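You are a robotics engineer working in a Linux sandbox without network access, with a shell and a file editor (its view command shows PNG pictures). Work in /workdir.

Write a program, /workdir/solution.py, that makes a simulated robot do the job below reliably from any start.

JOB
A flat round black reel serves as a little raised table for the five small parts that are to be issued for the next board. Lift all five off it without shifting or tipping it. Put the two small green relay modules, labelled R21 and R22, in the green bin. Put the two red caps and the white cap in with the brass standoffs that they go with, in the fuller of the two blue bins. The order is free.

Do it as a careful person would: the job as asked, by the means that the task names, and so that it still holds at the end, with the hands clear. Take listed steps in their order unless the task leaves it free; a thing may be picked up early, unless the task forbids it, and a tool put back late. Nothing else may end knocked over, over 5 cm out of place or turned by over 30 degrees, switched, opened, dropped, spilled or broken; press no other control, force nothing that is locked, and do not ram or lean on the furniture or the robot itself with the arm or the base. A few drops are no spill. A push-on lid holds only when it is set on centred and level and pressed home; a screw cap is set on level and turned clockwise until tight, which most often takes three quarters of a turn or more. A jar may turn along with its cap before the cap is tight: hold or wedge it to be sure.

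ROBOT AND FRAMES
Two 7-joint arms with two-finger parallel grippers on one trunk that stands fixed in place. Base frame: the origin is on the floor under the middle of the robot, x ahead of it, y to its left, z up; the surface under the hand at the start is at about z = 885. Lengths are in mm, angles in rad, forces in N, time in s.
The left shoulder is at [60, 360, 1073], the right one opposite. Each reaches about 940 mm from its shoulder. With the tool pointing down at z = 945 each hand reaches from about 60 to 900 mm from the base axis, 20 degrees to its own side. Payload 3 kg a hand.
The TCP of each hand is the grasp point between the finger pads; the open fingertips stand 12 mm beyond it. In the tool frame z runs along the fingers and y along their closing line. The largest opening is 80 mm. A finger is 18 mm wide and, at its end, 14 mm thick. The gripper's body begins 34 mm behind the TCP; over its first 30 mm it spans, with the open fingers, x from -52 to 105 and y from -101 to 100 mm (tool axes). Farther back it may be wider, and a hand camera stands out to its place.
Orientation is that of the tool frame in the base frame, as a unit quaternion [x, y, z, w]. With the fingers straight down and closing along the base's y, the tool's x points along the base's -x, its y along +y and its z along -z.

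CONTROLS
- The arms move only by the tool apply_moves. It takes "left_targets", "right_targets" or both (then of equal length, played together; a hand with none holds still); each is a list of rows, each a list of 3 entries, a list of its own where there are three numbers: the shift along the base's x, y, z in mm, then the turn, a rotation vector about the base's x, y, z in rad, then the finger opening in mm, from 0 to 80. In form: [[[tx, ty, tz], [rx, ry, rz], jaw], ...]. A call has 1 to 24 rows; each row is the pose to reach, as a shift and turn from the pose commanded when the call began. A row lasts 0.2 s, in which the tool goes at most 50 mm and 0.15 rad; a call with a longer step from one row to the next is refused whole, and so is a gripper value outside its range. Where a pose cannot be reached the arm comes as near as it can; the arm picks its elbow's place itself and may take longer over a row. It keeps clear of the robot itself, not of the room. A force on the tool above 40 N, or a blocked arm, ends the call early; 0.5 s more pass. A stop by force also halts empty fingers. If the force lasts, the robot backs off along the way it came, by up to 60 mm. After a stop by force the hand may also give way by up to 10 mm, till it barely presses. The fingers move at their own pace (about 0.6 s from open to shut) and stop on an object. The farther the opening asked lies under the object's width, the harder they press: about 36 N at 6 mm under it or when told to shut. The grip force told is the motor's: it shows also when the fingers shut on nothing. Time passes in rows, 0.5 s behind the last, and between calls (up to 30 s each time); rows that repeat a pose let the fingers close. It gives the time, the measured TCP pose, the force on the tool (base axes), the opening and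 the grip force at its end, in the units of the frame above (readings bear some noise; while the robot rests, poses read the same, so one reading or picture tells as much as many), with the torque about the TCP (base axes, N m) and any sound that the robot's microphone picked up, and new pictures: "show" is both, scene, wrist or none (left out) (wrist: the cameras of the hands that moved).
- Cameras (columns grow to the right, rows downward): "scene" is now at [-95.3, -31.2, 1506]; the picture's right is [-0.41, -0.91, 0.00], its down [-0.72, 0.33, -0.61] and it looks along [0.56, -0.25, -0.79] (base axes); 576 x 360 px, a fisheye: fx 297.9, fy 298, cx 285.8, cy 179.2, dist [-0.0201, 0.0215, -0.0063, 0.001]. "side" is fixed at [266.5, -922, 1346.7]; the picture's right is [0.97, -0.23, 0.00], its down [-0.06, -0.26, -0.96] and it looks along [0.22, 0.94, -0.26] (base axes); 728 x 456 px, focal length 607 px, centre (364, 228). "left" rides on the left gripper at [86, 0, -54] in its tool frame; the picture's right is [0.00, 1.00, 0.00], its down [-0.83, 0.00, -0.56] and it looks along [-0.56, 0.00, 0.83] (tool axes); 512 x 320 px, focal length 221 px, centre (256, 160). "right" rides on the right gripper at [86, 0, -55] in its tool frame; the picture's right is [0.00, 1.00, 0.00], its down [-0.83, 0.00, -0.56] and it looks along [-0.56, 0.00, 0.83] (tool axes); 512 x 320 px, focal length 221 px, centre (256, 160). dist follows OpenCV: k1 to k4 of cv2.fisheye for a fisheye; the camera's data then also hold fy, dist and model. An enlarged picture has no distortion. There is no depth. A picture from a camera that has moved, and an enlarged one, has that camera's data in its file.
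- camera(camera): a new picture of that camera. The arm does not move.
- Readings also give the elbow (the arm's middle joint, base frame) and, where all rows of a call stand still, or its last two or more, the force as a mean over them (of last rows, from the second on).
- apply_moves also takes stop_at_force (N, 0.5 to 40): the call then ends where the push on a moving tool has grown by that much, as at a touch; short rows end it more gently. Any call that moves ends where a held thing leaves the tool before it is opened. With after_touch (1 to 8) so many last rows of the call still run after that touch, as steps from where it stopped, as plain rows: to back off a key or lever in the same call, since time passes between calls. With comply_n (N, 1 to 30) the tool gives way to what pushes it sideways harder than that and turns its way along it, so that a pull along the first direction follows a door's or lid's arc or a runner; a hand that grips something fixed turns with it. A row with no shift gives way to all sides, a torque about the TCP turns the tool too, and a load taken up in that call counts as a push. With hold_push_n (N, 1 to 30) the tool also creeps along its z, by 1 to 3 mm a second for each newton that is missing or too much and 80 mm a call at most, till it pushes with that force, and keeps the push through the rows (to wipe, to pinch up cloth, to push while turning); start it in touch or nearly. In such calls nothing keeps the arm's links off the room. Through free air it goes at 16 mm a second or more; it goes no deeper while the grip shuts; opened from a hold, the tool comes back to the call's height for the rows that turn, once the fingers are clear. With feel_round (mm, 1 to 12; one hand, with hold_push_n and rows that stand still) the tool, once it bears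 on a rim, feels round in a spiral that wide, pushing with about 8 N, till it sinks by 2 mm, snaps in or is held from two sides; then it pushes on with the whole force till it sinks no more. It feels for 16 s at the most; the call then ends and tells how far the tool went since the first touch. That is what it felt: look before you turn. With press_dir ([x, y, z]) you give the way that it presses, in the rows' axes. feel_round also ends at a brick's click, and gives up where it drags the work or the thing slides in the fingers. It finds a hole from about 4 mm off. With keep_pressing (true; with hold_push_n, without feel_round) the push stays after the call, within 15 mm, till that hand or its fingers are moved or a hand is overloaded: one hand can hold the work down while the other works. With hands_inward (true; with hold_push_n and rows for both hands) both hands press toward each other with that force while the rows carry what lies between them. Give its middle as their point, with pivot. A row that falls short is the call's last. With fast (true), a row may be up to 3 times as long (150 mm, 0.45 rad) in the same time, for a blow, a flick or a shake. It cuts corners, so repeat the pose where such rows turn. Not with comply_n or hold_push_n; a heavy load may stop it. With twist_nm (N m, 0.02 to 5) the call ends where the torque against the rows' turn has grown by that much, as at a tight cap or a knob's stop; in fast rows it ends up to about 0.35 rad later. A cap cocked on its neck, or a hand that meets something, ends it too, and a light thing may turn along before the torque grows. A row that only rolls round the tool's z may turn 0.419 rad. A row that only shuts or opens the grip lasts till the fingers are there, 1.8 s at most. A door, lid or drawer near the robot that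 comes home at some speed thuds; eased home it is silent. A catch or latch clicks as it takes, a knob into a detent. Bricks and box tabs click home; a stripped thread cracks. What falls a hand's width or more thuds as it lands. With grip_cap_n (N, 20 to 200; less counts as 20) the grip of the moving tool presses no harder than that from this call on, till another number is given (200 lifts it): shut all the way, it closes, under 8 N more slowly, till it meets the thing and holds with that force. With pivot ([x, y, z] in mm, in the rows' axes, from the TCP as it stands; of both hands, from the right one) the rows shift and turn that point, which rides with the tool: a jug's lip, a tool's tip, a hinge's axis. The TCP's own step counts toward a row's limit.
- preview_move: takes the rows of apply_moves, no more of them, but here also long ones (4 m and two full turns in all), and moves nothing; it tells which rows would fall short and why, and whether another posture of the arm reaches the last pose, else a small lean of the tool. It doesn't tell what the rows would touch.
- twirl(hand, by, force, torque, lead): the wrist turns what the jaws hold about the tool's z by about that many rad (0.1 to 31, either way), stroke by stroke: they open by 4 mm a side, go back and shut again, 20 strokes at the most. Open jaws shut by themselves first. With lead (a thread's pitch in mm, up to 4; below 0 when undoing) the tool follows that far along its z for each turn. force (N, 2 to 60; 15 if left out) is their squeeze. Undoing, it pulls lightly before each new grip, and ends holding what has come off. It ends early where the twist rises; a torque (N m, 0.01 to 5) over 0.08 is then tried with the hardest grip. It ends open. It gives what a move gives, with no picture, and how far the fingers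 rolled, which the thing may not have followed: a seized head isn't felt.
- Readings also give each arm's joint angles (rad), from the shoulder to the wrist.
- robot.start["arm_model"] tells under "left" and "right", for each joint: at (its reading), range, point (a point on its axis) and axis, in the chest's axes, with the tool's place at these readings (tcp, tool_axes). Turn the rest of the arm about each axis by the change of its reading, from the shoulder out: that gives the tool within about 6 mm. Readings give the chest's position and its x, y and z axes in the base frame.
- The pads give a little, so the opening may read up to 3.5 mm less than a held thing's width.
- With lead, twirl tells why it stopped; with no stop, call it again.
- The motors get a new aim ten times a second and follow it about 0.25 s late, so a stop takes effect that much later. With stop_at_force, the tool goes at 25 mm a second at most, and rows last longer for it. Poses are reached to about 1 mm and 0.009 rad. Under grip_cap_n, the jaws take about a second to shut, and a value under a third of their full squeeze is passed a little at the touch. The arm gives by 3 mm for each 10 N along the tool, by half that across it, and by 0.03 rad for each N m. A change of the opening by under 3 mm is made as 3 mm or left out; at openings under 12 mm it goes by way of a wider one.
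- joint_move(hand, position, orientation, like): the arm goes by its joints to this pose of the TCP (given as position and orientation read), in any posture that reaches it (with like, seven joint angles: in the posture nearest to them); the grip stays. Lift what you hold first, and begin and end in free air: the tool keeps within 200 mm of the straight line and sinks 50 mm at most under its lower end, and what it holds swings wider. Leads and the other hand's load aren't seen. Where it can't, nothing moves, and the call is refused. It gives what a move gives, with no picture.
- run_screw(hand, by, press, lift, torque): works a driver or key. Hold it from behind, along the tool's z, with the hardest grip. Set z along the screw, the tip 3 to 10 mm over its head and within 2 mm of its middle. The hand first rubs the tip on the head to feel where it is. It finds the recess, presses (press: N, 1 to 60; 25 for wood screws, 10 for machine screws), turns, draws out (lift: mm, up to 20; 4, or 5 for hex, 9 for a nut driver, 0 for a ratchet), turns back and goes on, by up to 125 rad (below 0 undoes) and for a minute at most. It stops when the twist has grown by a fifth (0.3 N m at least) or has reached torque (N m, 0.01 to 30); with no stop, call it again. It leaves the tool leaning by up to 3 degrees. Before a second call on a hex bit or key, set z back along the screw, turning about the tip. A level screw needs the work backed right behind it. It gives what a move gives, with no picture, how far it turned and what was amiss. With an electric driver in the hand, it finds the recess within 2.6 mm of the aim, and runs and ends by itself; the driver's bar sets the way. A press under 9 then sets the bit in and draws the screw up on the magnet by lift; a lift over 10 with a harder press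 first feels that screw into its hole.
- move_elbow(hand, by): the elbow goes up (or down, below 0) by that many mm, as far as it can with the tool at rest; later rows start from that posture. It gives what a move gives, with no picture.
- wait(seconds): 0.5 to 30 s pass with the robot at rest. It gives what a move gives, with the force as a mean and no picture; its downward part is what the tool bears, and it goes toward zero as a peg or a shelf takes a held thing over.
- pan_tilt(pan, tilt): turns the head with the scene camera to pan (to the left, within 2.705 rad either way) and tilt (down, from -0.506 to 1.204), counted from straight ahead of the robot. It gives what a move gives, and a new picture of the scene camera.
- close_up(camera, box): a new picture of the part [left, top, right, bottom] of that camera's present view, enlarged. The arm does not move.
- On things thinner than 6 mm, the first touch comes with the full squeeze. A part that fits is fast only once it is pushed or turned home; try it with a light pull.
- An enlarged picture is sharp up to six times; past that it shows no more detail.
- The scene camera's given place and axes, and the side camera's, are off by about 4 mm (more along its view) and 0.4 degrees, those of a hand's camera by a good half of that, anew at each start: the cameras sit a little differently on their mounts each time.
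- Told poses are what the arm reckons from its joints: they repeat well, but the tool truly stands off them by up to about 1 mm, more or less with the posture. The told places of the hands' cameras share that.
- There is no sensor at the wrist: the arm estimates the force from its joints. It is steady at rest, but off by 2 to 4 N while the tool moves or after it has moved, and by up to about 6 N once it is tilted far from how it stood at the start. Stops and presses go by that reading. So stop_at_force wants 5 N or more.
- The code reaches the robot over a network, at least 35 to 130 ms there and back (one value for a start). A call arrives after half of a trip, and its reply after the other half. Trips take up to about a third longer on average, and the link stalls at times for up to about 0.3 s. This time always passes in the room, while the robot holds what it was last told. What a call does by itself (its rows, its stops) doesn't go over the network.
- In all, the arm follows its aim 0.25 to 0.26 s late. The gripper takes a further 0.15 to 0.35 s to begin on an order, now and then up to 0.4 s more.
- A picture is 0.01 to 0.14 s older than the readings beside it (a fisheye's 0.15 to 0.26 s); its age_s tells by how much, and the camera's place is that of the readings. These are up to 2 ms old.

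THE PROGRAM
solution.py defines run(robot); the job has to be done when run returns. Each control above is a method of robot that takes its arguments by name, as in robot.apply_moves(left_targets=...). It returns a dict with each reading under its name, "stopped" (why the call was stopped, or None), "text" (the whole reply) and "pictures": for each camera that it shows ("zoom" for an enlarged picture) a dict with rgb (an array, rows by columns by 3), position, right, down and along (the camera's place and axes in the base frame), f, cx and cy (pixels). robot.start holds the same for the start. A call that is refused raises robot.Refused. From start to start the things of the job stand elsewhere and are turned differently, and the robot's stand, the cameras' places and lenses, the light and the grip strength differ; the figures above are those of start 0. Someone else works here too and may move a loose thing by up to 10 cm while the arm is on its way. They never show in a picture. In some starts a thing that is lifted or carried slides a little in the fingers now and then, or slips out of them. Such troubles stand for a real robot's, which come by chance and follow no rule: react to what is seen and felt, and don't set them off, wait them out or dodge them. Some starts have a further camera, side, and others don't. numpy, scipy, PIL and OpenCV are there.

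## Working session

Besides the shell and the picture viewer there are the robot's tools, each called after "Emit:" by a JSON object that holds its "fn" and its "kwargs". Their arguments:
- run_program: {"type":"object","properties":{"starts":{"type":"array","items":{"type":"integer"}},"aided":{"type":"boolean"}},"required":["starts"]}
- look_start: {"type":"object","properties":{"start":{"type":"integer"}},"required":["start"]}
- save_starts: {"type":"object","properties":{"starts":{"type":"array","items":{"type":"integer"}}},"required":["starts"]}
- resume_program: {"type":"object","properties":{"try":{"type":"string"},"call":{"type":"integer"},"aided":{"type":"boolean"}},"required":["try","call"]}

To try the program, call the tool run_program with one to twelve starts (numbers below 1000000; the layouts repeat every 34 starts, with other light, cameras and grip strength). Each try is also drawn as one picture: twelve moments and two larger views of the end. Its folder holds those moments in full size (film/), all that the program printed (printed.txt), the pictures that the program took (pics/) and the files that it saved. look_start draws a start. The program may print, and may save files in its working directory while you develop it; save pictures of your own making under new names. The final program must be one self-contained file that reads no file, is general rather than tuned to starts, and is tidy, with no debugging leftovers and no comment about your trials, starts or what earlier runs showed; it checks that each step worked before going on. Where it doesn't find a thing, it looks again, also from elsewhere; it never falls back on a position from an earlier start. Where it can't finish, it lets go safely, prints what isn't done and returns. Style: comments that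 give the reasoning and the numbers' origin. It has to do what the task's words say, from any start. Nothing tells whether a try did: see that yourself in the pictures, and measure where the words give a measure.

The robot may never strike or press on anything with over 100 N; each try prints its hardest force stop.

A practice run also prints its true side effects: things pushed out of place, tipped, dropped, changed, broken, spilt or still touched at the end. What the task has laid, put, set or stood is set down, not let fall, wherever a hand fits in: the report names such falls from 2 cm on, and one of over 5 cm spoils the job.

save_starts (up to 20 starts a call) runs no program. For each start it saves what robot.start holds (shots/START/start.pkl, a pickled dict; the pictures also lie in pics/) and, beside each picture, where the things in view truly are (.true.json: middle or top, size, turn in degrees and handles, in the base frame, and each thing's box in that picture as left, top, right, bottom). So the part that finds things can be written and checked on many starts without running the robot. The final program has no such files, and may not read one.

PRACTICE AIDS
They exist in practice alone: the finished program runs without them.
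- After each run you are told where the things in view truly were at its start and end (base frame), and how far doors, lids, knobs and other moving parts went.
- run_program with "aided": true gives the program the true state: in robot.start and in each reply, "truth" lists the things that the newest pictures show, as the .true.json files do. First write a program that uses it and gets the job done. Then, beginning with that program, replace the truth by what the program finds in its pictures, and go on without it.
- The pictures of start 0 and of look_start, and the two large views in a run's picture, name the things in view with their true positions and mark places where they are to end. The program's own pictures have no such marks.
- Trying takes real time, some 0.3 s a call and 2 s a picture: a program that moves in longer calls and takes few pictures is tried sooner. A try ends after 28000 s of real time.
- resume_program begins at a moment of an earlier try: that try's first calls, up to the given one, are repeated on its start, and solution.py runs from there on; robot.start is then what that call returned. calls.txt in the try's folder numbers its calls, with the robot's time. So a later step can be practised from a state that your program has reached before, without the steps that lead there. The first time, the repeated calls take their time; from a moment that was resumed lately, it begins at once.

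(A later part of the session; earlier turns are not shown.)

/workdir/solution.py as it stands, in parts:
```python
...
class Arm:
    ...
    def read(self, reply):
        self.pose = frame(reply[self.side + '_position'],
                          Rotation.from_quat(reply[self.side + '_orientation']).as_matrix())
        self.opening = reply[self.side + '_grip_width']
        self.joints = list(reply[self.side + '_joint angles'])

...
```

```bash
cd /workdir && ls && cat build.sh && wc -l src/*.py && ./build.sh dbg && python -c "import ast;ast.parse(open('solution.py').read())" && cat src/a_geom.py src/b_view.py
```

```text
__pycache__
build.sh
dev
pics
runs
shots
solution.py
src
start0
#!/bin/bash
cd /workdir; cat src/[a-y]_*.py > solution.py; [ "$1" = dbg ] && cat src/z_dbg.py >> solution.py; python3 -m py_compile solution.py; wc -l solution.py
   99 src/a_geom.py
  210 src/b_view.py
  128 src/c_find.py
  165 src/d_arm.py
  149 src/e_plan.py
  417 src/f_job.py
   69 src/z_dbg.py
 1237 total
1237 solution.py
"""Clears five small parts off a reel: relay modules to the green bin, caps to the fuller blue bin.

Every thing has a small model of coloured convex solids, whose outline is fitted to the colour
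edges in the pictures. The reel tips under a push that the arm cannot feel, so each grip and each
set-down is chosen by its computed clearance, and checked in a last picture from close by.
Lengths are in mm and angles in rad; a pose is a 4 x 4 matrix in the base frame.
"""
import itertools

import cv2
import numpy as np
from scipy.spatial.transform import Rotation

BENCH = 885.0                   # height of the bench, from the task
UP = np.array([0.0, 0.0, 1.0])
SHOULDER = {'left': np.array([60.0, 360.0]), 'right': np.array([60.0, -360.0])}


class Trouble(Exception):
    """A step did not work out; the caller looks again or gives up."""


def by_merit(option):
    """Sorts tuples that begin with their merit, the best first."""
    return -option[0]


# ---------------------------------------------------------------- geometry

def turned(rotvec):
    return Rotation.from_rotvec(rotvec).as_matrix()


def frame(place, axes=np.eye(3)):
    pose = np.eye(4)
    pose[:3, :3], pose[:3, 3] = axes, place
    return pose


def level(x, y, z, yaw=0.0):
    return frame([x, y, z], turned(yaw * UP))


def carry(pose, points):
    return np.asarray(points, float) @ pose[:3, :3].T + pose[:3, 3]


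def raised(pose, by):
    return frame(by * UP) @ pose


def heading(pose):
    return np.arctan2(pose[1, 0], pose[0, 0])


def apart(a, b):
    """Level distance between two poses."""
    return np.linalg.norm(a[:2, 3] - b[:2, 3])


def box(xs, ys, zs):
    return np.array(list(itertools.product(xs, ys, zs)), float)


def drum(radius, zs, x=0.0, y=0.0, corners=16):
    angles = np.arange(corners) * 2 * np.pi / corners
    return np.array([[x + radius * np.cos(a), y + radius * np.sin(a), z] for a in angles for z in zs])


# ---------------------------------------------------------------- models
# Sizes were triangulated from enlarged hand camera pictures. Each origin is the middle of the
# thing's foot, but the reel's is the middle of its top. Solids are listed from the bottom up.

REEL_RADIUS, REEL_HEIGHT = 89.0, 80.0
REEL = [('dark', drum(REEL_RADIUS, (-13, 0), corners=40))]

RELAY = np.array([14.0, 3.1, 17.6])                          # middle of the relay's top
MODULE = [('green', box((-40, 40), (-26, 26), (0, 1.6))),               # board
          ('white', box((17.5, 37.6), (-20, -9), (1.6,))),              # its label
          ('blue', box((4.6, 23.5), (-4.5, 10.7), (1.6, 17.6))),        # relay
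          ('white', box((6, 22), (-0.7, 7.3), (17.6,))),                # its label
          (None, drum(4.3, (1.6, 16), -26, 10.4, 8)),                   # capacitor
          ('green', box((-27.5, -7.7), (-23.7, -10), (1.6, 23.7)))]     # terminal block
ON_EDGE, UPSIDE_DOWN = turned([np.pi / 2, 0, 0]), turned([np.pi, 0, 0])     # how a fallen part may lie


def cap_model(colour):
    return [(colour, drum(9, (0, 12))), (colour, drum(5, (12, 18)))]


def bin_model(colour):
    """A bin's x runs from its low front to its high back, whose rim has a flange."""
    body = np.vstack([box((-80,), (-48, 48), (0, 32.5)), box((-21.5,), (-48, 48), (44,)),
                      box((75,), (-48, 48), (0, 44))])
    return [(colour, body), (colour, box((-21.5, 83), (-52.7, 52.7), (41.5, 44)))]


MODELS = {'reel': REEL, 'module': MODULE, 'red cap': cap_model('red'), 'white cap': cap_model('white'),
          'green bin': bin_model('green'), 'blue bin': bin_model('blue')}


# ---------------------------------------------------------------- pictures

def ramp(values, low, high):
    return np.clip((values - low) / (high - low), 0, 1).astype(np.float32)


def sample(image, pixels):
    """The image at these (column, row) places; 0 outside of it."""
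    flat = np.asarray(pixels, np.float32).reshape(len(pixels), -1, 2)
    values = cv2.remap(image, flat[..., 0], flat[..., 1], cv2.INTER_LINEAR)
    return values.reshape(np.shape(pixels)[:-1] + image.shape[2:])


class View:
    """A picture with its camera, and a map from 0 to 1 for each colour of interest."""

    def __init__(self, picture, shift=np.zeros(3), covers=()):
        self.picture = picture
        self.axes = np.array([picture['right'], picture['down'], picture['along']], float)
        self.eye = np.array(picture['position'], float) + shift
        self.focal = np.array([picture['f'], picture.get('fy') or picture['f']], float)
        self.centre = np.array([picture['cx'], picture['cy']]) - 0.5     # told from the first pixel's corner
        self.size = np.array(picture['rgb'].shape[1::-1])
        self.covers = list(covers)                  # convex solids that hide what lies behind them

        # Colour cast and exposure differ, so the bright greys (mostly bench) are scaled to 1.
        rgb = cv2.GaussianBlur(picture['rgb'].astype(np.float32), (0, 0), 0.7)
        top, bottom = rgb.max(2), rgb.min(2)
        grey = bottom > 0.65 * top
        bright = grey & (top >= np.percentile(top[grey] if grey.any() else top, 70))
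        self.rgb = rgb / np.maximum(np.median(rgb[bright], axis=0) if bright.any() else 0, 130)
        r, g, b = cv2.split(self.rgb.astype(np.float32))
        # Ratios hold in the shade too; the 0.3 keeps the grain of black things from counting.
        # Orange cords and brass have more green than blue, the red caps have not.
        self.maps = {'green': ramp((g - np.maximum(r, b)) / (g + 0.3), 0.04, 0.34),
                     'blue': ramp((b - np.maximum(r, g)) / (b + 0.3), 0.08, 0.46),
                     'red': ramp((r - g - 3 * np.maximum(g - b, 0)) / (r + 0.3), 0.12, 0.52),
                     'brass': ramp((np.minimum(r, g) - b) / (r + 0.3), 0.05, 0.2)}
        self.maps['white'] = ramp(self.rgb.min(2), 0.3, 1.0) * (1 - self.maps['brass'])
        # Against the beige bench a white cap shows only by its hue: about 4 % more blue than red.
        hue = cv2.GaussianBlur((b - r) / ((b + r) / 2 + 0.1), (0, 0), 0.8)
        self.maps['cool'] = ramp(hue, 0.005, 0.05) * ramp(hue, 0.14, 0.09) * ramp(self.rgb.min(2), 0.35, 0.5)
        # On white paper it shows only by its shaded side: a grey that is broader than lettering.
        light = cv2.morphologyEx(self.rgb.min(2), cv2.MORPH_CLOSE, np.ones((5, 5)))
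        shade = light / np.maximum(cv2.dilate(light, np.ones((41, 41))), 0.7)
        self.maps['shaded'] = ramp(shade, 0.95, 0.8) * ramp(shade, 0.3, 0.42)
        # Green counts as half dark: it may be a module on the reel as well as the bin beside it.
        self.maps['dark'] = ramp(self.rgb.min(2), 0.85, 0.3) * (1 - 0.6 * self.maps['green'])

    def project(self, points):
        local = (np.asarray(points, float) - self.eye) @ self.axes.T
        across, depth = local[..., :2], local[..., 2:]
        if self.picture.get('model') != 'fisheye':
            return self.centre + self.focal * across / np.maximum(depth, 1.0)
        radius = np.maximum(np.linalg.norm(across, axis=-1, keepdims=True), 1e-9)
        angle = np.arctan2(radius, depth)
        bent = angle * np.polyval([*self.picture['dist'][::-1], 1], angle ** 2)
        return self.centre + self.focal * across * bent / radius

    def scale(self, point):
        """Pixels to the mm at this point."""
        return self.focal[0] / max(np.linalg.norm(point - self.eye), 1.0)

    def shows(self, pixels, margin=3):
        """Which pixels lie in the picture and behind none of the covers."""
        seen = np.all((pixels >= margin) & (pixels < self.size - margin), axis=-1)
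        for cover in self.covers:
            seen &= Hull(self.project(cover)).outside(pixels) > margin
        return seen

    def colour_at(self, colour, points):
        return sample(self.maps[colour], self.project(points))


class Hull:
    """The convex outline of some pixels."""

    def __init__(self, pixels):
        self.order = cv2.convexHull(pixels.astype(np.float32), returnPoints=False).ravel()
        self.corners = pixels[self.order]
        sides = np.roll(self.corners, -1, 0) - self.corners
        self.lengths = np.maximum(np.linalg.norm(sides, axis=1), 1e-6)
        self.normals = sides[:, ::-1] * [1, -1] / self.lengths[:, None]         # outward

    def outside(self, pixels):
        """About how far each pixel lies outside; below 0 inside."""
        return (pixels @ self.normals.T - np.sum(self.corners * self.normals, 1)).max(-1)


def outline(view, model, pose):
    """Yields the colour edges that the model shows: colour, points on them, outward picture normals."""
    from_above = (view.eye - pose[:3, 3]) @ pose[:3, 2] > 0
    solids = [(colour, carry(pose, points)) for colour, points in model[::1 if from_above else -1]]
    hulls = [Hull(view.project(points)) for _, points in solids]
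    spacing = max(3.0, max(hull.lengths.sum() for hull in hulls) / 120)
    for i, ((colour, points), hull) in enumerate(zip(solids, hulls)):
        if colour is None:
            continue
        ends = np.cumsum(hull.lengths)
        along = np.arange(spacing / 2, ends[-1], spacing)
        side = np.searchsorted(ends, along)
        ring = points[hull.order]
        share = ((ends[side] - along) / hull.lengths[side])[:, None]
        spots = ring[side] * share + np.roll(ring, -1, 0)[side] * (1 - share)
        pixels = view.project(spots)
        seen = np.ones(len(spots), bool)
        for j, (other, _) in enumerate(solids):
            if j != i and (j > i or other == colour):       # hidden, or no change of colour there
                seen &= hulls[j].outside(pixels) > -0.3
        if seen.any():
            yield colour, spots[seen], hull.normals[side[seen]]


def edge_offsets(image, pixels, normals, reach):
    """How far out along each normal the map falls most clearly, and by how much it falls there."""
    steps = np.arange(-np.ceil(reach) - 2.5, np.ceil(reach) + 2.6, 0.5)
    profile = sample(image, pixels[:, None] + normals[:, None] * steps[:, None])
    fall = (profile[:, :-10] + profile[:, 2:-8] - profile[:, 8:-2] - profile[:, 10:]) / 2
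    steps = steps[5:-5]
    best = np.argmax(fall * np.exp(-0.5 * (steps / reach) ** 2), axis=1)
    height = fall[np.arange(len(best)), best]
    crest = np.maximum(fall - 0.7 * height[:, None], 0) * (np.abs(steps - steps[best, None]) <= 2.5)
    return crest @ steps / np.maximum(crest.sum(1), 1e-6), height


class Thing:
    """A thing as last seen. Its support is the share of its outline that the pictures bore out."""

    def __init__(self, kind, pose, model=None, support=0.0):
        self.kind, self.pose, self.model, self.support = kind, pose, model or MODELS[kind], support
        self.place = pose[:3, 3]
        self.solids = [carry(pose, points) for _, points in self.model]
        corners = np.vstack(self.solids)
        self.middle, self.foot = (corners.min(0) + corners.max(0)) / 2, corners[:, 2].min()

    def at(self, pose, support=0.0):
        return Thing(self.kind, pose, self.model, support)


# How far a fit may stray from its first guess: along x, y, z, then about them.
NUDGE = np.array([1, 1, 0.01, 1e-4, 1e-4, 0.01])
UPRIGHT = np.array([30, 30, 0.01, 1e-4, 1e-4, 0.5])
ANY_HEIGHT = np.array([30, 30, 30, 1e-4, 1e-4, 0.5])
ANY_TILT = np.array([30, 30, 0.01, 0.4, 0.4, 0.5])
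ANY_WAY = np.array([30, 30, 30, 0.4, 0.4, 0.5])


def fit(views, thing, reach, freedom=UPRIGHT):
    """Pulls a thing's model onto its edges in the views, from up to `reach` away (robust Gauss-Newton)."""
    pose, strayed, stiffness = thing.pose, np.zeros(6), np.diag(freedom ** -2.0)
    for span in [*np.geomspace(max(reach, 2.0), 2.0, 6), None]:
        rows, misses, weights, hits, shown = [], [], [], [], []
        for view in views:
            scale = view.scale(pose[:3, 3])
            for colour, spots, normals in outline(view, thing.model, pose):
                pixels = view.project(spots)
                width = max(3.0, (span or 3.0) * scale)
                miss, height = edge_offsets(view.maps[colour], pixels, normals, width)
                slope = np.stack([np.sum((view.project(spots + axis) - pixels) * normals, 1)
                                  for axis in np.eye(3)], 1)
                rows.append(np.hstack([slope, np.cross(spots - pose[:3, 3], slope)]) / width)
                misses.append(miss / width)
                shown.append(view.shows(pixels))
                weights.append(shown[-1] * ramp(height, 0.1, 0.3))
                hits.append(shown[-1] & (height > 0.15) & (np.abs(miss) < max(1.5, 1.2 * scale)))
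        if sum(map(np.sum, shown)) < 8:
            return thing.at(pose)
        if span is None:                            # a glimpse of under 40 % can't bear a thing out in full
            shown = np.concatenate(shown)
            return thing.at(pose, np.concatenate(hits).sum() / max(shown.sum(), 0.4 * len(shown)))
        rows, misses, weights = np.vstack(rows), np.concatenate(misses), np.concatenate(weights)
        step = np.zeros(6)
        for _ in range(5):
            weighted = rows.T * (4 * weights / (1 + ((misses - rows @ step) / 0.3) ** 2))
            step = np.linalg.solve(weighted @ rows + stiffness, weighted @ misses - stiffness @ strayed)
        strayed += step
        pose = frame(pose[:3, 3] + step[:3], turned(step[3:]) @ pose[:3, :3])


def finger_shift(picture, tool, opening):
    """Where a hand camera truly sits against its told place, in tool axes; None if not seen.

    The dark pads meet the light fingers in a V, which shows the same against any background.
    """
    view = View(picture)
    light = view.rgb.mean(2).astype(np.float32)
    share = np.linspace(0.2, 0.85, 10)[:, None]
    spots, normals = [], []
    for side, arm in itertools.product((-1, 1), ([0, 0, 14.0], [-17.0, 0, 0])):
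        line = carry(tool, [10.9, side * (opening / 2 + 8.3), -5.45] + share * arm)
        way = np.diff(view.project(line[[0, -1]]), axis=0)[0]
        normal = way[::-1] * [1, -1] / np.linalg.norm(way)
        spots.append(line)
        normals.append(np.tile(normal * np.sign(normal[0] * side), (len(line), 1)))
    spots, normals = np.vstack(spots), np.vstack(normals)

    def contrast(shifts):
        pixels = view.project(spots - (shifts @ tool[:3, :3].T)[:, None])
        rise = sample(light, pixels + 1.2 * normals) - sample(light, pixels - 1.2 * normals)
        return np.prod(np.maximum(rise.reshape(len(shifts), 4, -1).mean(2), 0), 1) ** 0.25

    shift = np.zeros(3)
    for span, step in ((11, 0.8), (1.0, 0.125)):        # the mount is off by some mm, most along the view
        ticks = np.arange(-span, span + 0.01, step)
        shifts = shift + box(ticks, ticks, ticks)
        scores = contrast(shifts)
        shift = shifts[scores.argmax()]
    return shift if scores.max() > 0.06 else None
```

```bash
cd /workdir && cat src/c_find.py src/d_arm.py
```

```text
# ---------------------------------------------------------------- finding things

def patches(views, colour, middle, extent, shape, limit, least=0.2):
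    """Where a level patch has this colour in all the views, unlike its surroundings: (pose, contrast).

    The search covers `extent` to each side of `middle`, at that height. The patch's shape is a
    rectangle of half sides a and b, grown by a radius.
    """
    a, b, radius = shape
    step = np.clip((b + radius) / 8, 1.5, 4)
    band = 3 * step
    ticks = np.arange(-extent - a - radius - 2 * band, extent + a + radius + 2 * band, step)
    points = middle + np.dstack([*np.meshgrid(ticks, ticks, indexing='ij'), np.zeros((len(ticks),) * 2)])
    chart = np.min([view.colour_at(colour, points) for view in views], 0)
    half = int((np.hypot(a, b) + radius + 2 * band) / step) + 1
    x, y = step * np.mgrid[-half:half + 1, -half:half + 1]
    yaws = np.arange(0, np.pi, np.pi / 18) if a else np.zeros(1)
    scores = []
    for c, s in zip(np.cos(yaws), np.sin(yaws)):
        out = np.hypot(np.maximum(abs(c * x + s * y) - a, 0), np.maximum(abs(c * y - s * x) - b, 0)) - radius
        inside, around = out <= 0, (out > band) & (out <= 2 * band)
        scores.append(cv2.filter2D(chart, -1, inside / inside.sum() - around / around.sum()))
    score, turn = np.max(scores, 0), np.argmax(scores, 0)
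    score[np.abs(points - middle).max(2) > extent] = 0
    poses = []
    while len(poses) < limit and score.max() > least:
        at = np.unravel_index(score.argmax(), score.shape)
        poses.append((level(*points[at], yaws[turn[at]]), score[at]))
        score[np.linalg.norm(points - points[at], axis=2) < 1.6 * (b + radius)] = 0
    return poses


# Colour, patch, the patch's height over the thing's origin and that origin's over the bench.
# The blue bins stand on a plinth 28 mm high. The reel's height is measured again from close by.
FIXTURES = {'reel': ('dark', (0, 0, 84), 0, REEL_HEIGHT),
            'green bin': ('green', (70, 42, 8), 30, 0),
            'blue bin': ('blue', (70, 42, 8), 35, 28)}


def best_fit(views, guesses, reach, freedom):
    """Fits each guess, and the best two again from nearer."""
    rough = sorted((fit(views, guess, reach, freedom) for guess in guesses), key=lambda t: -t.support)
    return max((fit(views, thing, reach / 3, freedom) for thing in rough[:2]), key=lambda t: t.support)


def distinct(rated, gap):
    """Of (merit, thing) pairs, the things that have no better one within `gap`; the best first."""
    kept = []
    for _, thing in sorted(rated, key=by_merit):
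        if all(np.linalg.norm(thing.middle - other.middle) > gap for other in kept):
            kept.append(thing)
    return kept


def find_fixtures(views, kind, middle, extent):
    """The reel or the bins near `middle`, likeliest first. With two views their height is measured."""
    colour, shape, above, height = FIXTURES[kind]
    middle, rated = np.array([*middle[:2], BENCH + height + above]), []
    for seed, contrast in patches(views[:1], colour, middle, extent, shape, 3 + int(extent / 60)):
        thing = best_fit(views, [Thing(kind, seed @ level(0, 0, -above, turn)) for turn in (0, np.pi)], 25,
                         ANY_HEIGHT if len(views) > 1 else UPRIGHT)
        if thing.support > 0.55:                    # green boards have a bin's size, but not its plain colour
            rated.append((thing.support * contrast, thing))
    return distinct(rated, 90)


def find_modules(views, floor, extent, ground):
    """Yields (merit, module). They are known by the blue relay, or else by the plain green back."""
    model = [(None if colour == ground else colour, points) for colour, points in MODULE]
    turns = [level(0, 0, 0, yaw) for yaw in np.arange(12) * np.pi / 6]
    for seed, _ in patches(views[:1], 'blue', floor + 13 * UP, extent + 15, (0, 0, 9), 4, 0.15):
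        flat = [Thing('module', seed @ turn @ frame([*-RELAY[:2], -13]), model) for turn in turns]
        part = best_fit(views, flat, 9, UPRIGHT)
        yield part.support + 0.1, part              # flat on the floor is likeliest, and measured best
        if part.support < 0.7:
            on_edge = [part.at(seed @ turn @ frame([0, 0, 16], ON_EDGE) @ frame(-RELAY * [1, 1, 0.5]))
                       for turn in turns]
            part = best_fit(views, flat + on_edge, 12, ANY_WAY)
            yield part.support, part
    if ground != 'green':
        for seed, _ in patches(views[:1], 'green', floor + 19 * UP, extent, (34, 20, 5), 4, 0.35):
            back = best_fit(views, [Thing('module', seed @ frame([0, 0, 0], UPSIDE_DOWN), model)], 12, ANY_WAY)
            # A bare rectangle is weaker evidence, and the same both ways round: it rests on its high side.
            part = min((back.at(back.pose @ turn, back.support) for turn in turns[::6]),
                       key=lambda way: abs(way.foot - floor[2]))
            yield part.support - 0.25, part


def find_caps(views, kind, floor, extent, ground):
    """Yields (merit, cap), standing or lying. Lettering and glints are told from it by their dark gaps."""
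    # White on the bench has a soft outline; there it has to stand out as a clean patch instead.
    faint = (kind, ground) == ('white cap', 'bench')
    colour, least, allowance = ('cool', 0.62, 0.25) if faint else (kind.split()[0], 0.2, 0.0)
    core = np.vstack([drum(6, (3, 9)), drum(3, (6,)), drum(2, (14,), corners=8)])

    def merit(cap):
        gaps = np.mean([view.colour_at(colour, carry(cap.pose, core)) < 0.2 for view in views])
        return cap.support - 2.5 * gaps + allowance

    for seed, _ in patches(views[:1] if ground else views, colour, floor + 9 * UP, extent, (0, 0, 8), 8, least):
        part = fit(views, Thing(kind, raised(seed, -9), cap_model(colour)), 5)
        yield merit(part) + 0.1, part
        if merit(part) < 0.75:
            lying = [part.at(seed @ level(0, 0, 0, yaw) @ frame([0, 8, 0], ON_EDGE))
                     for yaw in np.arange(8) * np.pi / 4]
            part = best_fit(views, [part, *lying], 6, ANY_WAY if len(views) > 1 else ANY_TILT)
            yield merit(part), part
    if kind == 'white cap' and len(views) > 2:      # seen from all round, it needs no outline to be placed
        for seed, contrast in patches(views, 'shaded', floor + 3 * UP, extent, (0, 0, 7), 4):
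            yield contrast, Thing(kind, raised(seed, -3), cap_model(None))


def find_parts(views, kind, floor, extent, ground=None, least=0.5):
    """The parts of a kind that rest on a level floor, within `extent` of that point on it."""
    if kind == 'module':
        rated = find_modules(views, floor, extent, ground)
    else:
        rated = find_caps(views, kind, floor, extent, ground)
    resting = [(merit, part) for merit, part in rated if merit > least and -7 < part.foot - floor[2] < 25]
    return distinct(resting, 25 if kind == 'module' else 14)


def brass_share(view, container):
    """The share of a bin's floor that brass covers."""
    floor = box(np.arange(-70, 71, 2), np.arange(-42, 43, 2), (15,))
    return view.colour_at('brass', carry(container.pose, floor)).mean()


# ---------------------------------------------------------------- arms

DOWN = np.diag([-1.0, 1.0, -1.0])           # tool axes with the fingers down and the camera toward the robot
HAND_EYE = np.array([85.6, 0.0, -55.2])     # the hand camera in tool axes, from the task
FINGERTIP = 12.0


def pointing(place, yaw, lean=0.0):
    """A tool pose with the fingers down. Leaning lifts the camera's side."""
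    return frame(place, turned(yaw * UP) @ turned([0, lean, 0]) @ DOWN)


def finger_solids(opening):
    """Tip and root of each finger in tool axes; the root is cranked outward, 26 mm in all."""
    solids = []
    for side in (-1, 1):
        def slab(z, inner, outer):
            return box((-10, 10), side * (opening / 2 + np.array([inner, outer])), (z,))
        solids += [np.vstack([slab(FINGERTIP, 0, 14), slab(-6, 0, 14)]),
                   np.vstack([slab(-6, 0, 14), slab(-21, 12, 26), slab(-34, 12, 26)])]
    return solids


class Arm:
    def __init__(self, robot, side):
        self.robot, self.side = robot, side
        self.shoulder = SHOULDER[side]
        self.eye_shifts = []
        self.read(robot.start)
        self.home = self.joints
        self.aim, self.jaw = self.pose, 80.0
        self.yaw = self.unwound(self.pose)[3]
        if side in robot.start['pictures']:
            self.calibrate(robot.start['pictures'][side])

    def read(self, reply):
        self.pose = frame(reply[self.side + '_position'],
                          Rotation.from_quat(reply[self.side + '_orientation']).as_matrix())
        self.opening = reply[self.side + '_grip_width']
        self.joints = list(reply[self.side + '_joint angles'])

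    def is_wound(self):
        """Joints 1 and 3 can wind up against each other on long moves, which costs reach."""
        return abs(self.joints[2]) > 1.3

    def unwind(self, pose):
        """Goes to a pose by the joints, into the posture of the start; tells if it could."""
        try:
            self.read(self.robot.joint_move(hand=self.side, position=pose[:3, 3].tolist(), like=self.home,
                                            orientation=Rotation.from_matrix(pose[:3, :3]).as_quat().tolist()))
        except self.robot.Refused:
            return False
        self.aim, self.yaw = self.pose, self.unwound(self.pose)[3]
        return True

    def bearing(self, pose):
        return np.arctan2(*(pose[:2, 3] - self.shoulder)[::-1])

    def middle_yaw(self, pose):
        """The yaw at which the last wrist joint is mid-range; it turns 2.9 rad either way."""
        return self.bearing(pose) + (0.95 if self.side == 'right' else -0.95)

    def unwound(self, pose, near=None):
        """A pose as x, y, z, yaw and a level tilt vector; the yaw lies within pi of `near`."""
        axis = np.cross(-UP, pose[:3, 2])
        tilt = axis / max(np.linalg.norm(axis), 1e-9) * np.arccos(np.clip(-pose[2, 2], -1, 1))
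        near = self.middle_yaw(pose) if near is None else near
        yaw = heading(turned(-tilt) @ pose[:3, :3] @ DOWN)
        return np.array([*pose[:3, 3], near + (yaw - near + np.pi) % (2 * np.pi) - np.pi, *tilt[:2]])

    def strain(self, pose):
        """0 for an easy pose, about 1 at the limits of the reach or of the wrist's turn.

        The wrist lies 207 mm behind the TCP and 88 mm aside, at most 719 mm from the shoulder.
        """
        behind = pose[:3, 3] - 207 * pose[:3, 2] - [*self.shoulder, 1073]
        along = behind @ pose[:3, 2]
        stretch = np.hypot(np.linalg.norm(behind - along * pose[:3, 2]) - 88, along)
        twist = abs(self.unwound(pose)[3] - self.middle_yaw(pose))
        return max(0, (stretch - 690) / 25, (290 - stretch) / 70, (twist - 2.5) / 0.8)

    def base(self):
        """Rows count from the commanded pose. The measured one, when near it, also takes out the sag."""
        return self.pose if np.linalg.norm(self.pose[:3, 3] - self.aim[:3, 3]) < 4 else self.aim

    def path(self, poses, step, turn):
        """Unwound poses along straight legs. Small corrections never spin the wrist the long way round."""
        states = [self.unwound(self.base(), self.yaw)]
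        for pose in poses:
            start = states[-1]
            goal = self.unwound(pose, start[3])
            if np.linalg.norm(goal[:2] - start[:2]) > 40 or abs(goal[3] - start[3]) > 0.3:
                goal = self.unwound(pose)
            way = goal - start
            count = max(np.linalg.norm(way[:3]) / step, (abs(way[3]) + np.linalg.norm(way[4:])) / turn, 1)
            states += list(np.linspace(start, goal, int(np.ceil(count)) + 1)[1:])
        return states[1:]

    def rows(self, states):
        """Each turn runs on from the last one, also past pi, since the robot blends one into the next."""
        base, rows, last = self.base(), [], np.zeros(3)
        for state in states:
            axes = turned([*state[4:], 0]) @ turned(state[3] * UP) @ DOWN
            short = Rotation.from_matrix(axes @ base[:3, :3].T).as_rotvec()
            long = short * (1 - 2 * np.pi / max(np.linalg.norm(short), 1e-9))
            last = long if np.linalg.norm(long - last) < np.linalg.norm(short - last) else short
            rows.append([(state[:3] - base[:3, 3]).tolist(), last.tolist(), self.jaw])
        return rows

    def can_follow(self, poses):
        try:
            reply = self.robot.preview_move(**{self.side + '_targets': self.rows(self.path(poses, 600, 1.2))})
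        except self.robot.Refused:
            return False
        return 'fall short' not in reply['text']

    def follow(self, poses, step=42.0, **options):
        """Goes through the poses and tells why it was stopped, or None."""
        states = self.path(poses, step, 0.12)
        states.append(states[-1])                   # a still row lets the hand settle for a picture
        for first in range(0, len(states), 22):
            part = states[first:first + 22]
            rows = self.rows(part)
            reply = self.robot.apply_moves(**{self.side + '_targets': rows}, **options)
            self.read(reply)
            if reply['stopped']:
                self.aim = self.pose
                misses = [np.abs(self.unwound(self.pose, state[3]) - state) for state in part]
                self.yaw = part[np.argmin(np.dot(misses, [1, 1, 1, 100, 100, 100]))][3]      # where it got to
                return reply['stopped']
            self.aim = frame(self.aim[:3, 3] + rows[-1][0], turned(rows[-1][1]) @ self.aim[:3, :3])
            self.yaw = part[-1][3]
        return None

    def grip(self, jaw):
        self.jaw = float(jaw)
        still = [[0.0] * 3, [0.0] * 3, self.jaw]
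        self.read(self.robot.apply_moves(**{self.side + '_targets': [still] * 2}))
        return self.opening

    def calibrate(self, picture):
        if len(self.eye_shifts) < 3 and self.opening > 75:
            shift = finger_shift(picture, self.pose, self.opening)
            self.eye_shifts += [] if shift is None else [shift]

    def view(self, covers=()):
        picture = self.robot.camera(camera=self.side)['pictures'][self.side]
        self.calibrate(picture)
        shift = self.pose[:3, :3] @ np.median(self.eye_shifts or [np.zeros(3)], axis=0)
        fingers = [carry(self.pose, solid) for solid in finger_solids(self.opening)]
        return View(picture, shift, [*fingers, *covers])


def vantage(point, yaw, slant, distance, lowest, holding):
    """A tool pose whose camera sees the point along a line that slants so far from the vertical.

    The camera's axis is 0.59 off the fingers'. The point is put 0.19 above that axis, clear of the
    fingers, or 0.36 to be clear of what they hold.
    """
    sight = 0.23 if holding else 0.4
    pose = pointing(point, yaw, sight + slant) @ frame(-HAND_EYE)
    away = pose[:3, :3] @ [np.sin(sight), 0.0, -np.cos(sight)]
    return frame(away * max(distance, (lowest - pose[2, 3]) / away[2])) @ pose
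```

```bash
cd /workdir && cat src/e_plan.py src/z_dbg.py; cat dev/log.sh
```

```text
# ---------------------------------------------------------------- clearances

ROOMY = 7.0                     # a clearance beyond this is no better; places are known to about 1.5
BIN_FLOOR, BIN_RIM = 3.0, 44.0
BIN_FRONT, BIN_BACK, BIN_SIDE = -77.0, 72.5, 46.5           # the inner faces of a bin's walls
BIN_WALLS = [box((BIN_BACK, 83), (-53, 53), (BIN_RIM,)), box((-80, BIN_FRONT), (-49, 49), (32.5,)),
             *(box((-45, 83), (side * BIN_SIDE, side * 53), (BIN_RIM,)) for side in (-1, 1)),
             *(box((-80, -45), (side * BIN_SIDE, side * 49), (39.5,)) for side in (-1, 1))]
MODULE_BULK = box(np.linspace(-40, 40, 17), np.linspace(-26, 26, 11), (0, 23.7))
# The hand behind its fingers: the long body, the round wrist flange and the camera's bracket.
HAND = np.vstack([box((-19, -6, 6, 19), np.linspace(-101, 101, 26), (-34,)),
                  box((-32, 32), np.linspace(-101, 101, 26), (-43, -65, -90)),
                  box(np.linspace(-32, 32, 9), (-101, 101), (-43, -65, -90)),
                  drum(52, np.arange(-45, -130, -12), corners=48), drum(42, (-45,), corners=32),
                  box(np.linspace(33, 105, 10), np.linspace(-25, 25, 7), (-34, -64))])


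def hand_points(opening):
    """Points on the hand's surface in tool axes, 4 to 8 mm apart."""
    fingers = [box(np.linspace(-9, 9, 5), side * (opening / 2 + np.linspace(crank, 14 + crank, 4)), (z,))
               for side in (-1, 1) for z in np.arange(FINGERTIP, -34, -3)
               for crank in [np.interp(-z, (6, 21), (0, 12))]]
    return np.vstack([*fingers, HAND])


def columns(things):
    """What the hand must keep off, as (outline from above, top): it comes and goes vertically."""
    solids = []
    for thing in things:
        if thing.kind == 'reel':                    # 5 mm wider than it is, since a graze would tip it
            solids.append(carry(thing.pose, drum(REEL_RADIUS + 5, (0,), corners=32)))
        elif thing.kind.endswith('bin'):
            solids += [carry(thing.pose, wall) for wall in BIN_WALLS]
        else:
            solids += [solid for solid in thing.solids if len(solid) > 4]     # all but the flat labels
    return [(Hull(solid[:, :2]), solid[:, 2].max()) for solid in solids]


def clearance(points, obstacles):
    """The least gap between each set of points and the columns. Heights are known better and count double."""
    x, y, z = np.ascontiguousarray(points.reshape(-1, 3).T)
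    gaps = np.full(len(x), ROOMY)
    for hull, top in obstacles:
        (left, near), (right, far) = hull.corners.min(0) - ROOMY, hull.corners.max(0) + ROOMY
        at = np.flatnonzero((z < top + ROOMY / 2) & (x > left) & (x < right) & (y > near) & (y < far))
        gaps[at] = np.minimum(gaps[at], np.maximum(hull.outside(np.c_[x[at], y[at]]), 2 * (z[at] - top)))
    return gaps.reshape(points.shape[:-1]).min(-1)


def is_inside(part, container):
    x, y, z = carry(np.linalg.inv(container.pose), part.middle)
    return BIN_FRONT < x < BIN_BACK and abs(y) < BIN_SIDE and z < BIN_RIM + 3


def is_on_board(part, module):
    return np.all(np.abs(carry(np.linalg.inv(module.pose), part.middle)[:2]) < [43, 29])


class Grip:
    """A way to hold a part: the tool's pose in the part's frame, the width there, and its drawback.

    The stance is the part's pose on a level floor, as it will be set down.
    """

    def __init__(self, pose, width, cost, stance=np.eye(4)):
        self.pose, self.width, self.cost, self.stance = pose, width, cost, stance
        self.wide, self.loose = width + 12, width + 6       # openings to come in and to let go


def grips(part):
    """Yields the ways to hold a part. Large leans reach what has fallen beside the reel."""
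    def height(lean):                               # the fingertips stay 3 mm over the board or the ground
        return 3 + FINGERTIP * np.cos(lean) + 9 * abs(np.sin(lean))

    leans = (0, 0.25, -0.25, 0.5, 0.75)
    if part.kind != 'module':
        for yaw, lean in itertools.product(np.arange(24) * np.pi / 12, leans):
            tool = pointing([*part.middle[:2], part.foot + 0.5 + height(lean)], yaw, lean)
            yield Grip(np.linalg.inv(part.pose) @ tool, 18.0, 6 * abs(lean))
        return
    # By the relay: the 1.6 mm board can't be pinched without touching the reel. Closing along
    # the board's length, the fingers move 2 mm aside to pass the terminal block.
    for quarter, lean in itertools.product(range(4), leans):
        along = quarter % 2
        tool = pointing([RELAY[0], RELAY[1] + 2 * along, 1.6 + height(lean)], quarter * np.pi / 2, lean)
        yield Grip(tool, (15.2, 18.9)[along], 0.7 * along + 6 * abs(lean))
    # Fallen on its back it is taken across the board, and on its edge by relay and board together.
    on_back, on_edge = frame([0, 0, 23.7], UPSIDE_DOWN), frame([0, 12, 26], ON_EDGE)
    for yaw, lean in itertools.product((0, np.pi), leans):
        tool = pointing([RELAY[0], 12 - RELAY[2] / 2, 35], yaw, lean)
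        yield Grip(np.linalg.inv(on_edge) @ tool, RELAY[2], 6 * abs(lean), on_edge)
        for x, roll in itertools.product((-20, 0, 20), (-0.2, 0, 0.2)):
            tool = frame([x, 0, 26.7], turned([roll, 0, 0])) @ pointing([0, 0, 0], yaw, lean)
            yield Grip(np.linalg.inv(on_back) @ tool, 52.0, 6 * abs(lean) + 0.05 * abs(x), on_back)


def module_spots(container, grip, obstacles, reel, first):
    """Yields (merit, tool pose) for setting a module down: the best at each end of the bin, for each turn.

    Two modules fit side by side across the bin. The first leaves 68 mm free, at the end away from
    the reel if it can, where the hand has most room. Where the hand can't go all the way down, it
    may let go a little higher; 28 mm is on top of the other module.
    """
    body = carry(grip.stance, np.vstack([MODULE_BULK, carry(grip.pose, hand_points(grip.loose))]))
    body = body[body[:, 2] < REEL_HEIGHT + 30]                  # nothing stands higher
    for quarter in range(4):
        length, sideways = ((40, (-10, 0, 10)), (26, (-3, 0, 3)))[quarter % 2]
        places = box(np.arange(BIN_FRONT + length + 4, BIN_BACK - length - 3, 4), sideways, (0, 6, 12, 28))
        spot = container.pose @ level(0, 0, BIN_FLOOR, quarter * np.pi / 2)
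        shifts = places @ container.pose[:3, :3].T
        room = clearance(carry(spot, body) + shifts[:, None], obstacles)
        merit = room - 0.4 * places[:, 2]
        if first:
            free = np.maximum(places[:, 0] - BIN_FRONT, BIN_BACK - places[:, 0]) - length
            outward = container.place - reel.place
            merit -= 0.5 * np.maximum(68 - free, 0) + 0.03 * shifts[:, :2] @ outward[:2] / np.hypot(*outward[:2])
        for end in (places[:, 0] < 0, places[:, 0] >= 0):
            best = np.argmax(np.where(end & (room > 3), merit, -np.inf))
            if end[best] and room[best] > 3:
                yield merit[best], frame(shifts[best]) @ spot @ grip.stance @ grip.pose


def cap_spots(arm, container, grip, obstacles, view):
    """Yields (merit, tool pose) for setting a cap down in a bin, as deep as the hand can go.

    The bin is far, so the hand leans outward as little as will reach. The heap of standoffs, about
    25 mm high where it is dense, ends the way down early; best is a low stop with no drop left.
    """
    hand = np.vstack([hand_points(grip.loose), drum(9, (15.5, 0), corners=8)])
    under_cap, under_fingers = box((-6, 0, 6), (-6, 0, 6), (0,)), box((-8, 0, 8), np.linspace(-26, 26, 9), (0,))
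    lifts = np.arange(0, 31, 3)
    for x, y, swing in itertools.product(np.arange(-55, 56, 10), np.arange(-24, 25, 12), (-0.35, 0, 0.35)):
        spot = container.pose @ level(x, y, BIN_FLOOR + 16)
        yaw = arm.bearing(spot) + np.pi + swing
        for lean in np.arange(0, 0.8, 0.05):
            tool = pointing(spot[:3, 3], yaw, lean)
            if arm.strain(raised(tool, 55)) < 0.5:
                break
        else:
            continue
        free = clearance(carry(tool, hand) + lifts[:, None, None] * UP, obstacles) > 5
        if free.any():
            lift, flat = lifts[free.argmax()], level(*spot[:3, 3], yaw)
            bed, heap = (np.minimum(40 * view.colour_at('brass', carry(flat, patch)).mean(), 25)
                         for patch in (under_cap, under_fingers))
            stop = max(lift, bed, heap)
            yield ROOMY - 0.1 * stop - 0.3 * (stop - bed) - abs(swing), raised(tool, lift)


# ======== development shim (not part of the final program) ========
import pickle as _pk, time as _tm, sys as _sys
_NAMES={'relay module':'mod','red dust cap':'red','white dust cap':'wht','green pass bin':'gbin','main standoff bin':'bbin','spare standoff bin':'sbin','component reel':'reel','flux cleaner pot':'pot'}
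class _Spy:
    def __init__(s,robot):
        s._r=robot; s.start=robot.start; s.Refused=robot.Refused; s._n=0; s._seen={}; s.truth=robot.start.get('truth',[])
        s._f=open('replies.pkl','wb'); _pk.dump(('start',{},dict(robot.start)),s._f)
    def __getattr__(s,name):
        def call(**kw):
            s._n+=1
            if name=='apply_moves' and _DROP[0] is not None:
                key='left_targets' if 'left_targets' in kw else 'right_targets'; rows=kw[key]
                if _DROP[0]<len(rows):
                    k=_DROP[0]; _DROP[0]=None; _say('DROP at row',k,'of',len(rows))
                    kw={**kw,key:rows[:k]+[[a,b,45.0] for a,b,_ in (rows+rows[-1:]*3)[k:k+3]][:24-k]}
                    kw.pop('stop_at_force',None)
                    s._r.apply_moves(**kw)
                    kw={key:[[[0,0,0],[0,0,0],0.0]]*3}
                    r=dict(s._r.apply_moves(**kw)); r['stopped']='the held thing left the tool (induced)'
                    _pk.dump((name,kw,r),s._f); return r
                _DROP[0]-=len(rows)
            try: r=getattr(s._r,name)(**kw)
            except s.Refused as e:
                _say('REFUSED',name,str(e)[:200]); _pk.dump((name,kw,None),s._f); raise
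            _pk.dump((name,kw,dict(r)),s._f); s._f.flush()
            s.truth=r.get('truth',s.truth)
            cur={(_NAMES[t['name']],*map(int,t['centre']),int(t['yaw']),int(t['tilt'])) for t in s.truth if t['name'] in _NAMES and 'centre' in t}
            new=sorted(c for c in cur if c not in s._seen); s._seen.update({c:1 for c in cur})
            if name in('apply_moves','joint_move'):
                h=kw.get('hand') or ('left' if 'left_targets' in kw else 'right')
                _say(f"#{s._n} {r['clock']:.0f}s {h[0]} {np.round(r[h+'_position']).astype(int).tolist()} w={r[h+'_grip_width']}",*(['JOINT',r[h+'_joint angles']] if name=='joint_move' else []),(r['stopped'] or '')[:110],*new)
            elif name=='preview_move':
                if 'fall short' in r['text']: _say(f'#{s._n} preview',r['text'][:260].replace('\n',' '))
            else: _say(f'#{s._n}',name,*new)
            return r
        return call
_LOG=None; _DROP=[None]
def _say(*a):
    print(*a,file=_LOG,flush=True)
def _fmt(x):
    if isinstance(x,Thing): return f'<{x.kind} {np.round(carry(x.pose,[0,0,{'module':11.85,'red cap':9,'white cap':9}.get(x.kind,0)]),1).tolist()} y{np.degrees(heading(x.pose)):.0f} t{np.degrees(np.arccos(np.clip(x.pose[2,2],-1,1))):.0f} s{x.support:.2f}>'
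    if isinstance(x,Grip): return f'<grip w{x.width} {np.round(x.pose[:3,3],1).tolist()} c{x.cost:.1f} y{np.degrees(heading(x.pose@frame([0,0,0],DOWN))):.0f}>'
    if isinstance(x,(list,tuple)): return '['+' '.join(map(_fmt,x))+']'
    if isinstance(x,np.ndarray): return str(np.round(x[:3,3] if x.shape==(4,4) else x).tolist())
    if isinstance(x,(View,Arm,Job)): return getattr(x,'side','.')
    return f'{x:.2f}' if isinstance(x,float) else str(x)
def _trace(owner,name,only=None):
    f=owner[name] if isinstance(owner,dict) else getattr(owner,name)
    def g(*a,**k):
        caller=_sys._getframe(1).f_code.co_name; t=_tm.time()
        r=f(*a,**k)
        if name=='spots': r=list(r)
        if only is None or caller in only: _say('   ',name,_fmt([x for x in a if isinstance(x,str)]),'->',_fmt(r[:2] if name=='spots' else r),f'({_tm.time()-t:.1f}s)' if _tm.time()-t>3 and name=='plan' else '')
        return r
    if isinstance(owner,dict): owner[name]=g
    else: setattr(owner,name,g)
_trace(globals(),'fit',('pick','set_down','overview'))
for _n in ('find_fixtures','find_parts'): _trace(globals(),_n)
_trace(Job,'strays_near')
_trace(Job,'plan'); _trace(Job,'spots',('set_down',))
_run=run; _print=print
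def print(*a,**k):
    if 'file' not in k: _print('!!!',*a,file=_LOG,flush=True)
    _print(*a,**k)
def run(robot):
    global _LOG
    _LOG=open('log.txt','w'); _run(_Spy(robot))
#!/bin/bash
# usage: log.sh run from to   (condensed log)
grep -v "camera$" runs/$1/log.txt | awk '/preview/{n++; if(n>1) next} !/preview/{if(n>1) print "   ("n" previews failed)"; n=0} {print}' | sed -n "${2:-1},${3:-9999}p" | cut -c1-${4:-200}
```

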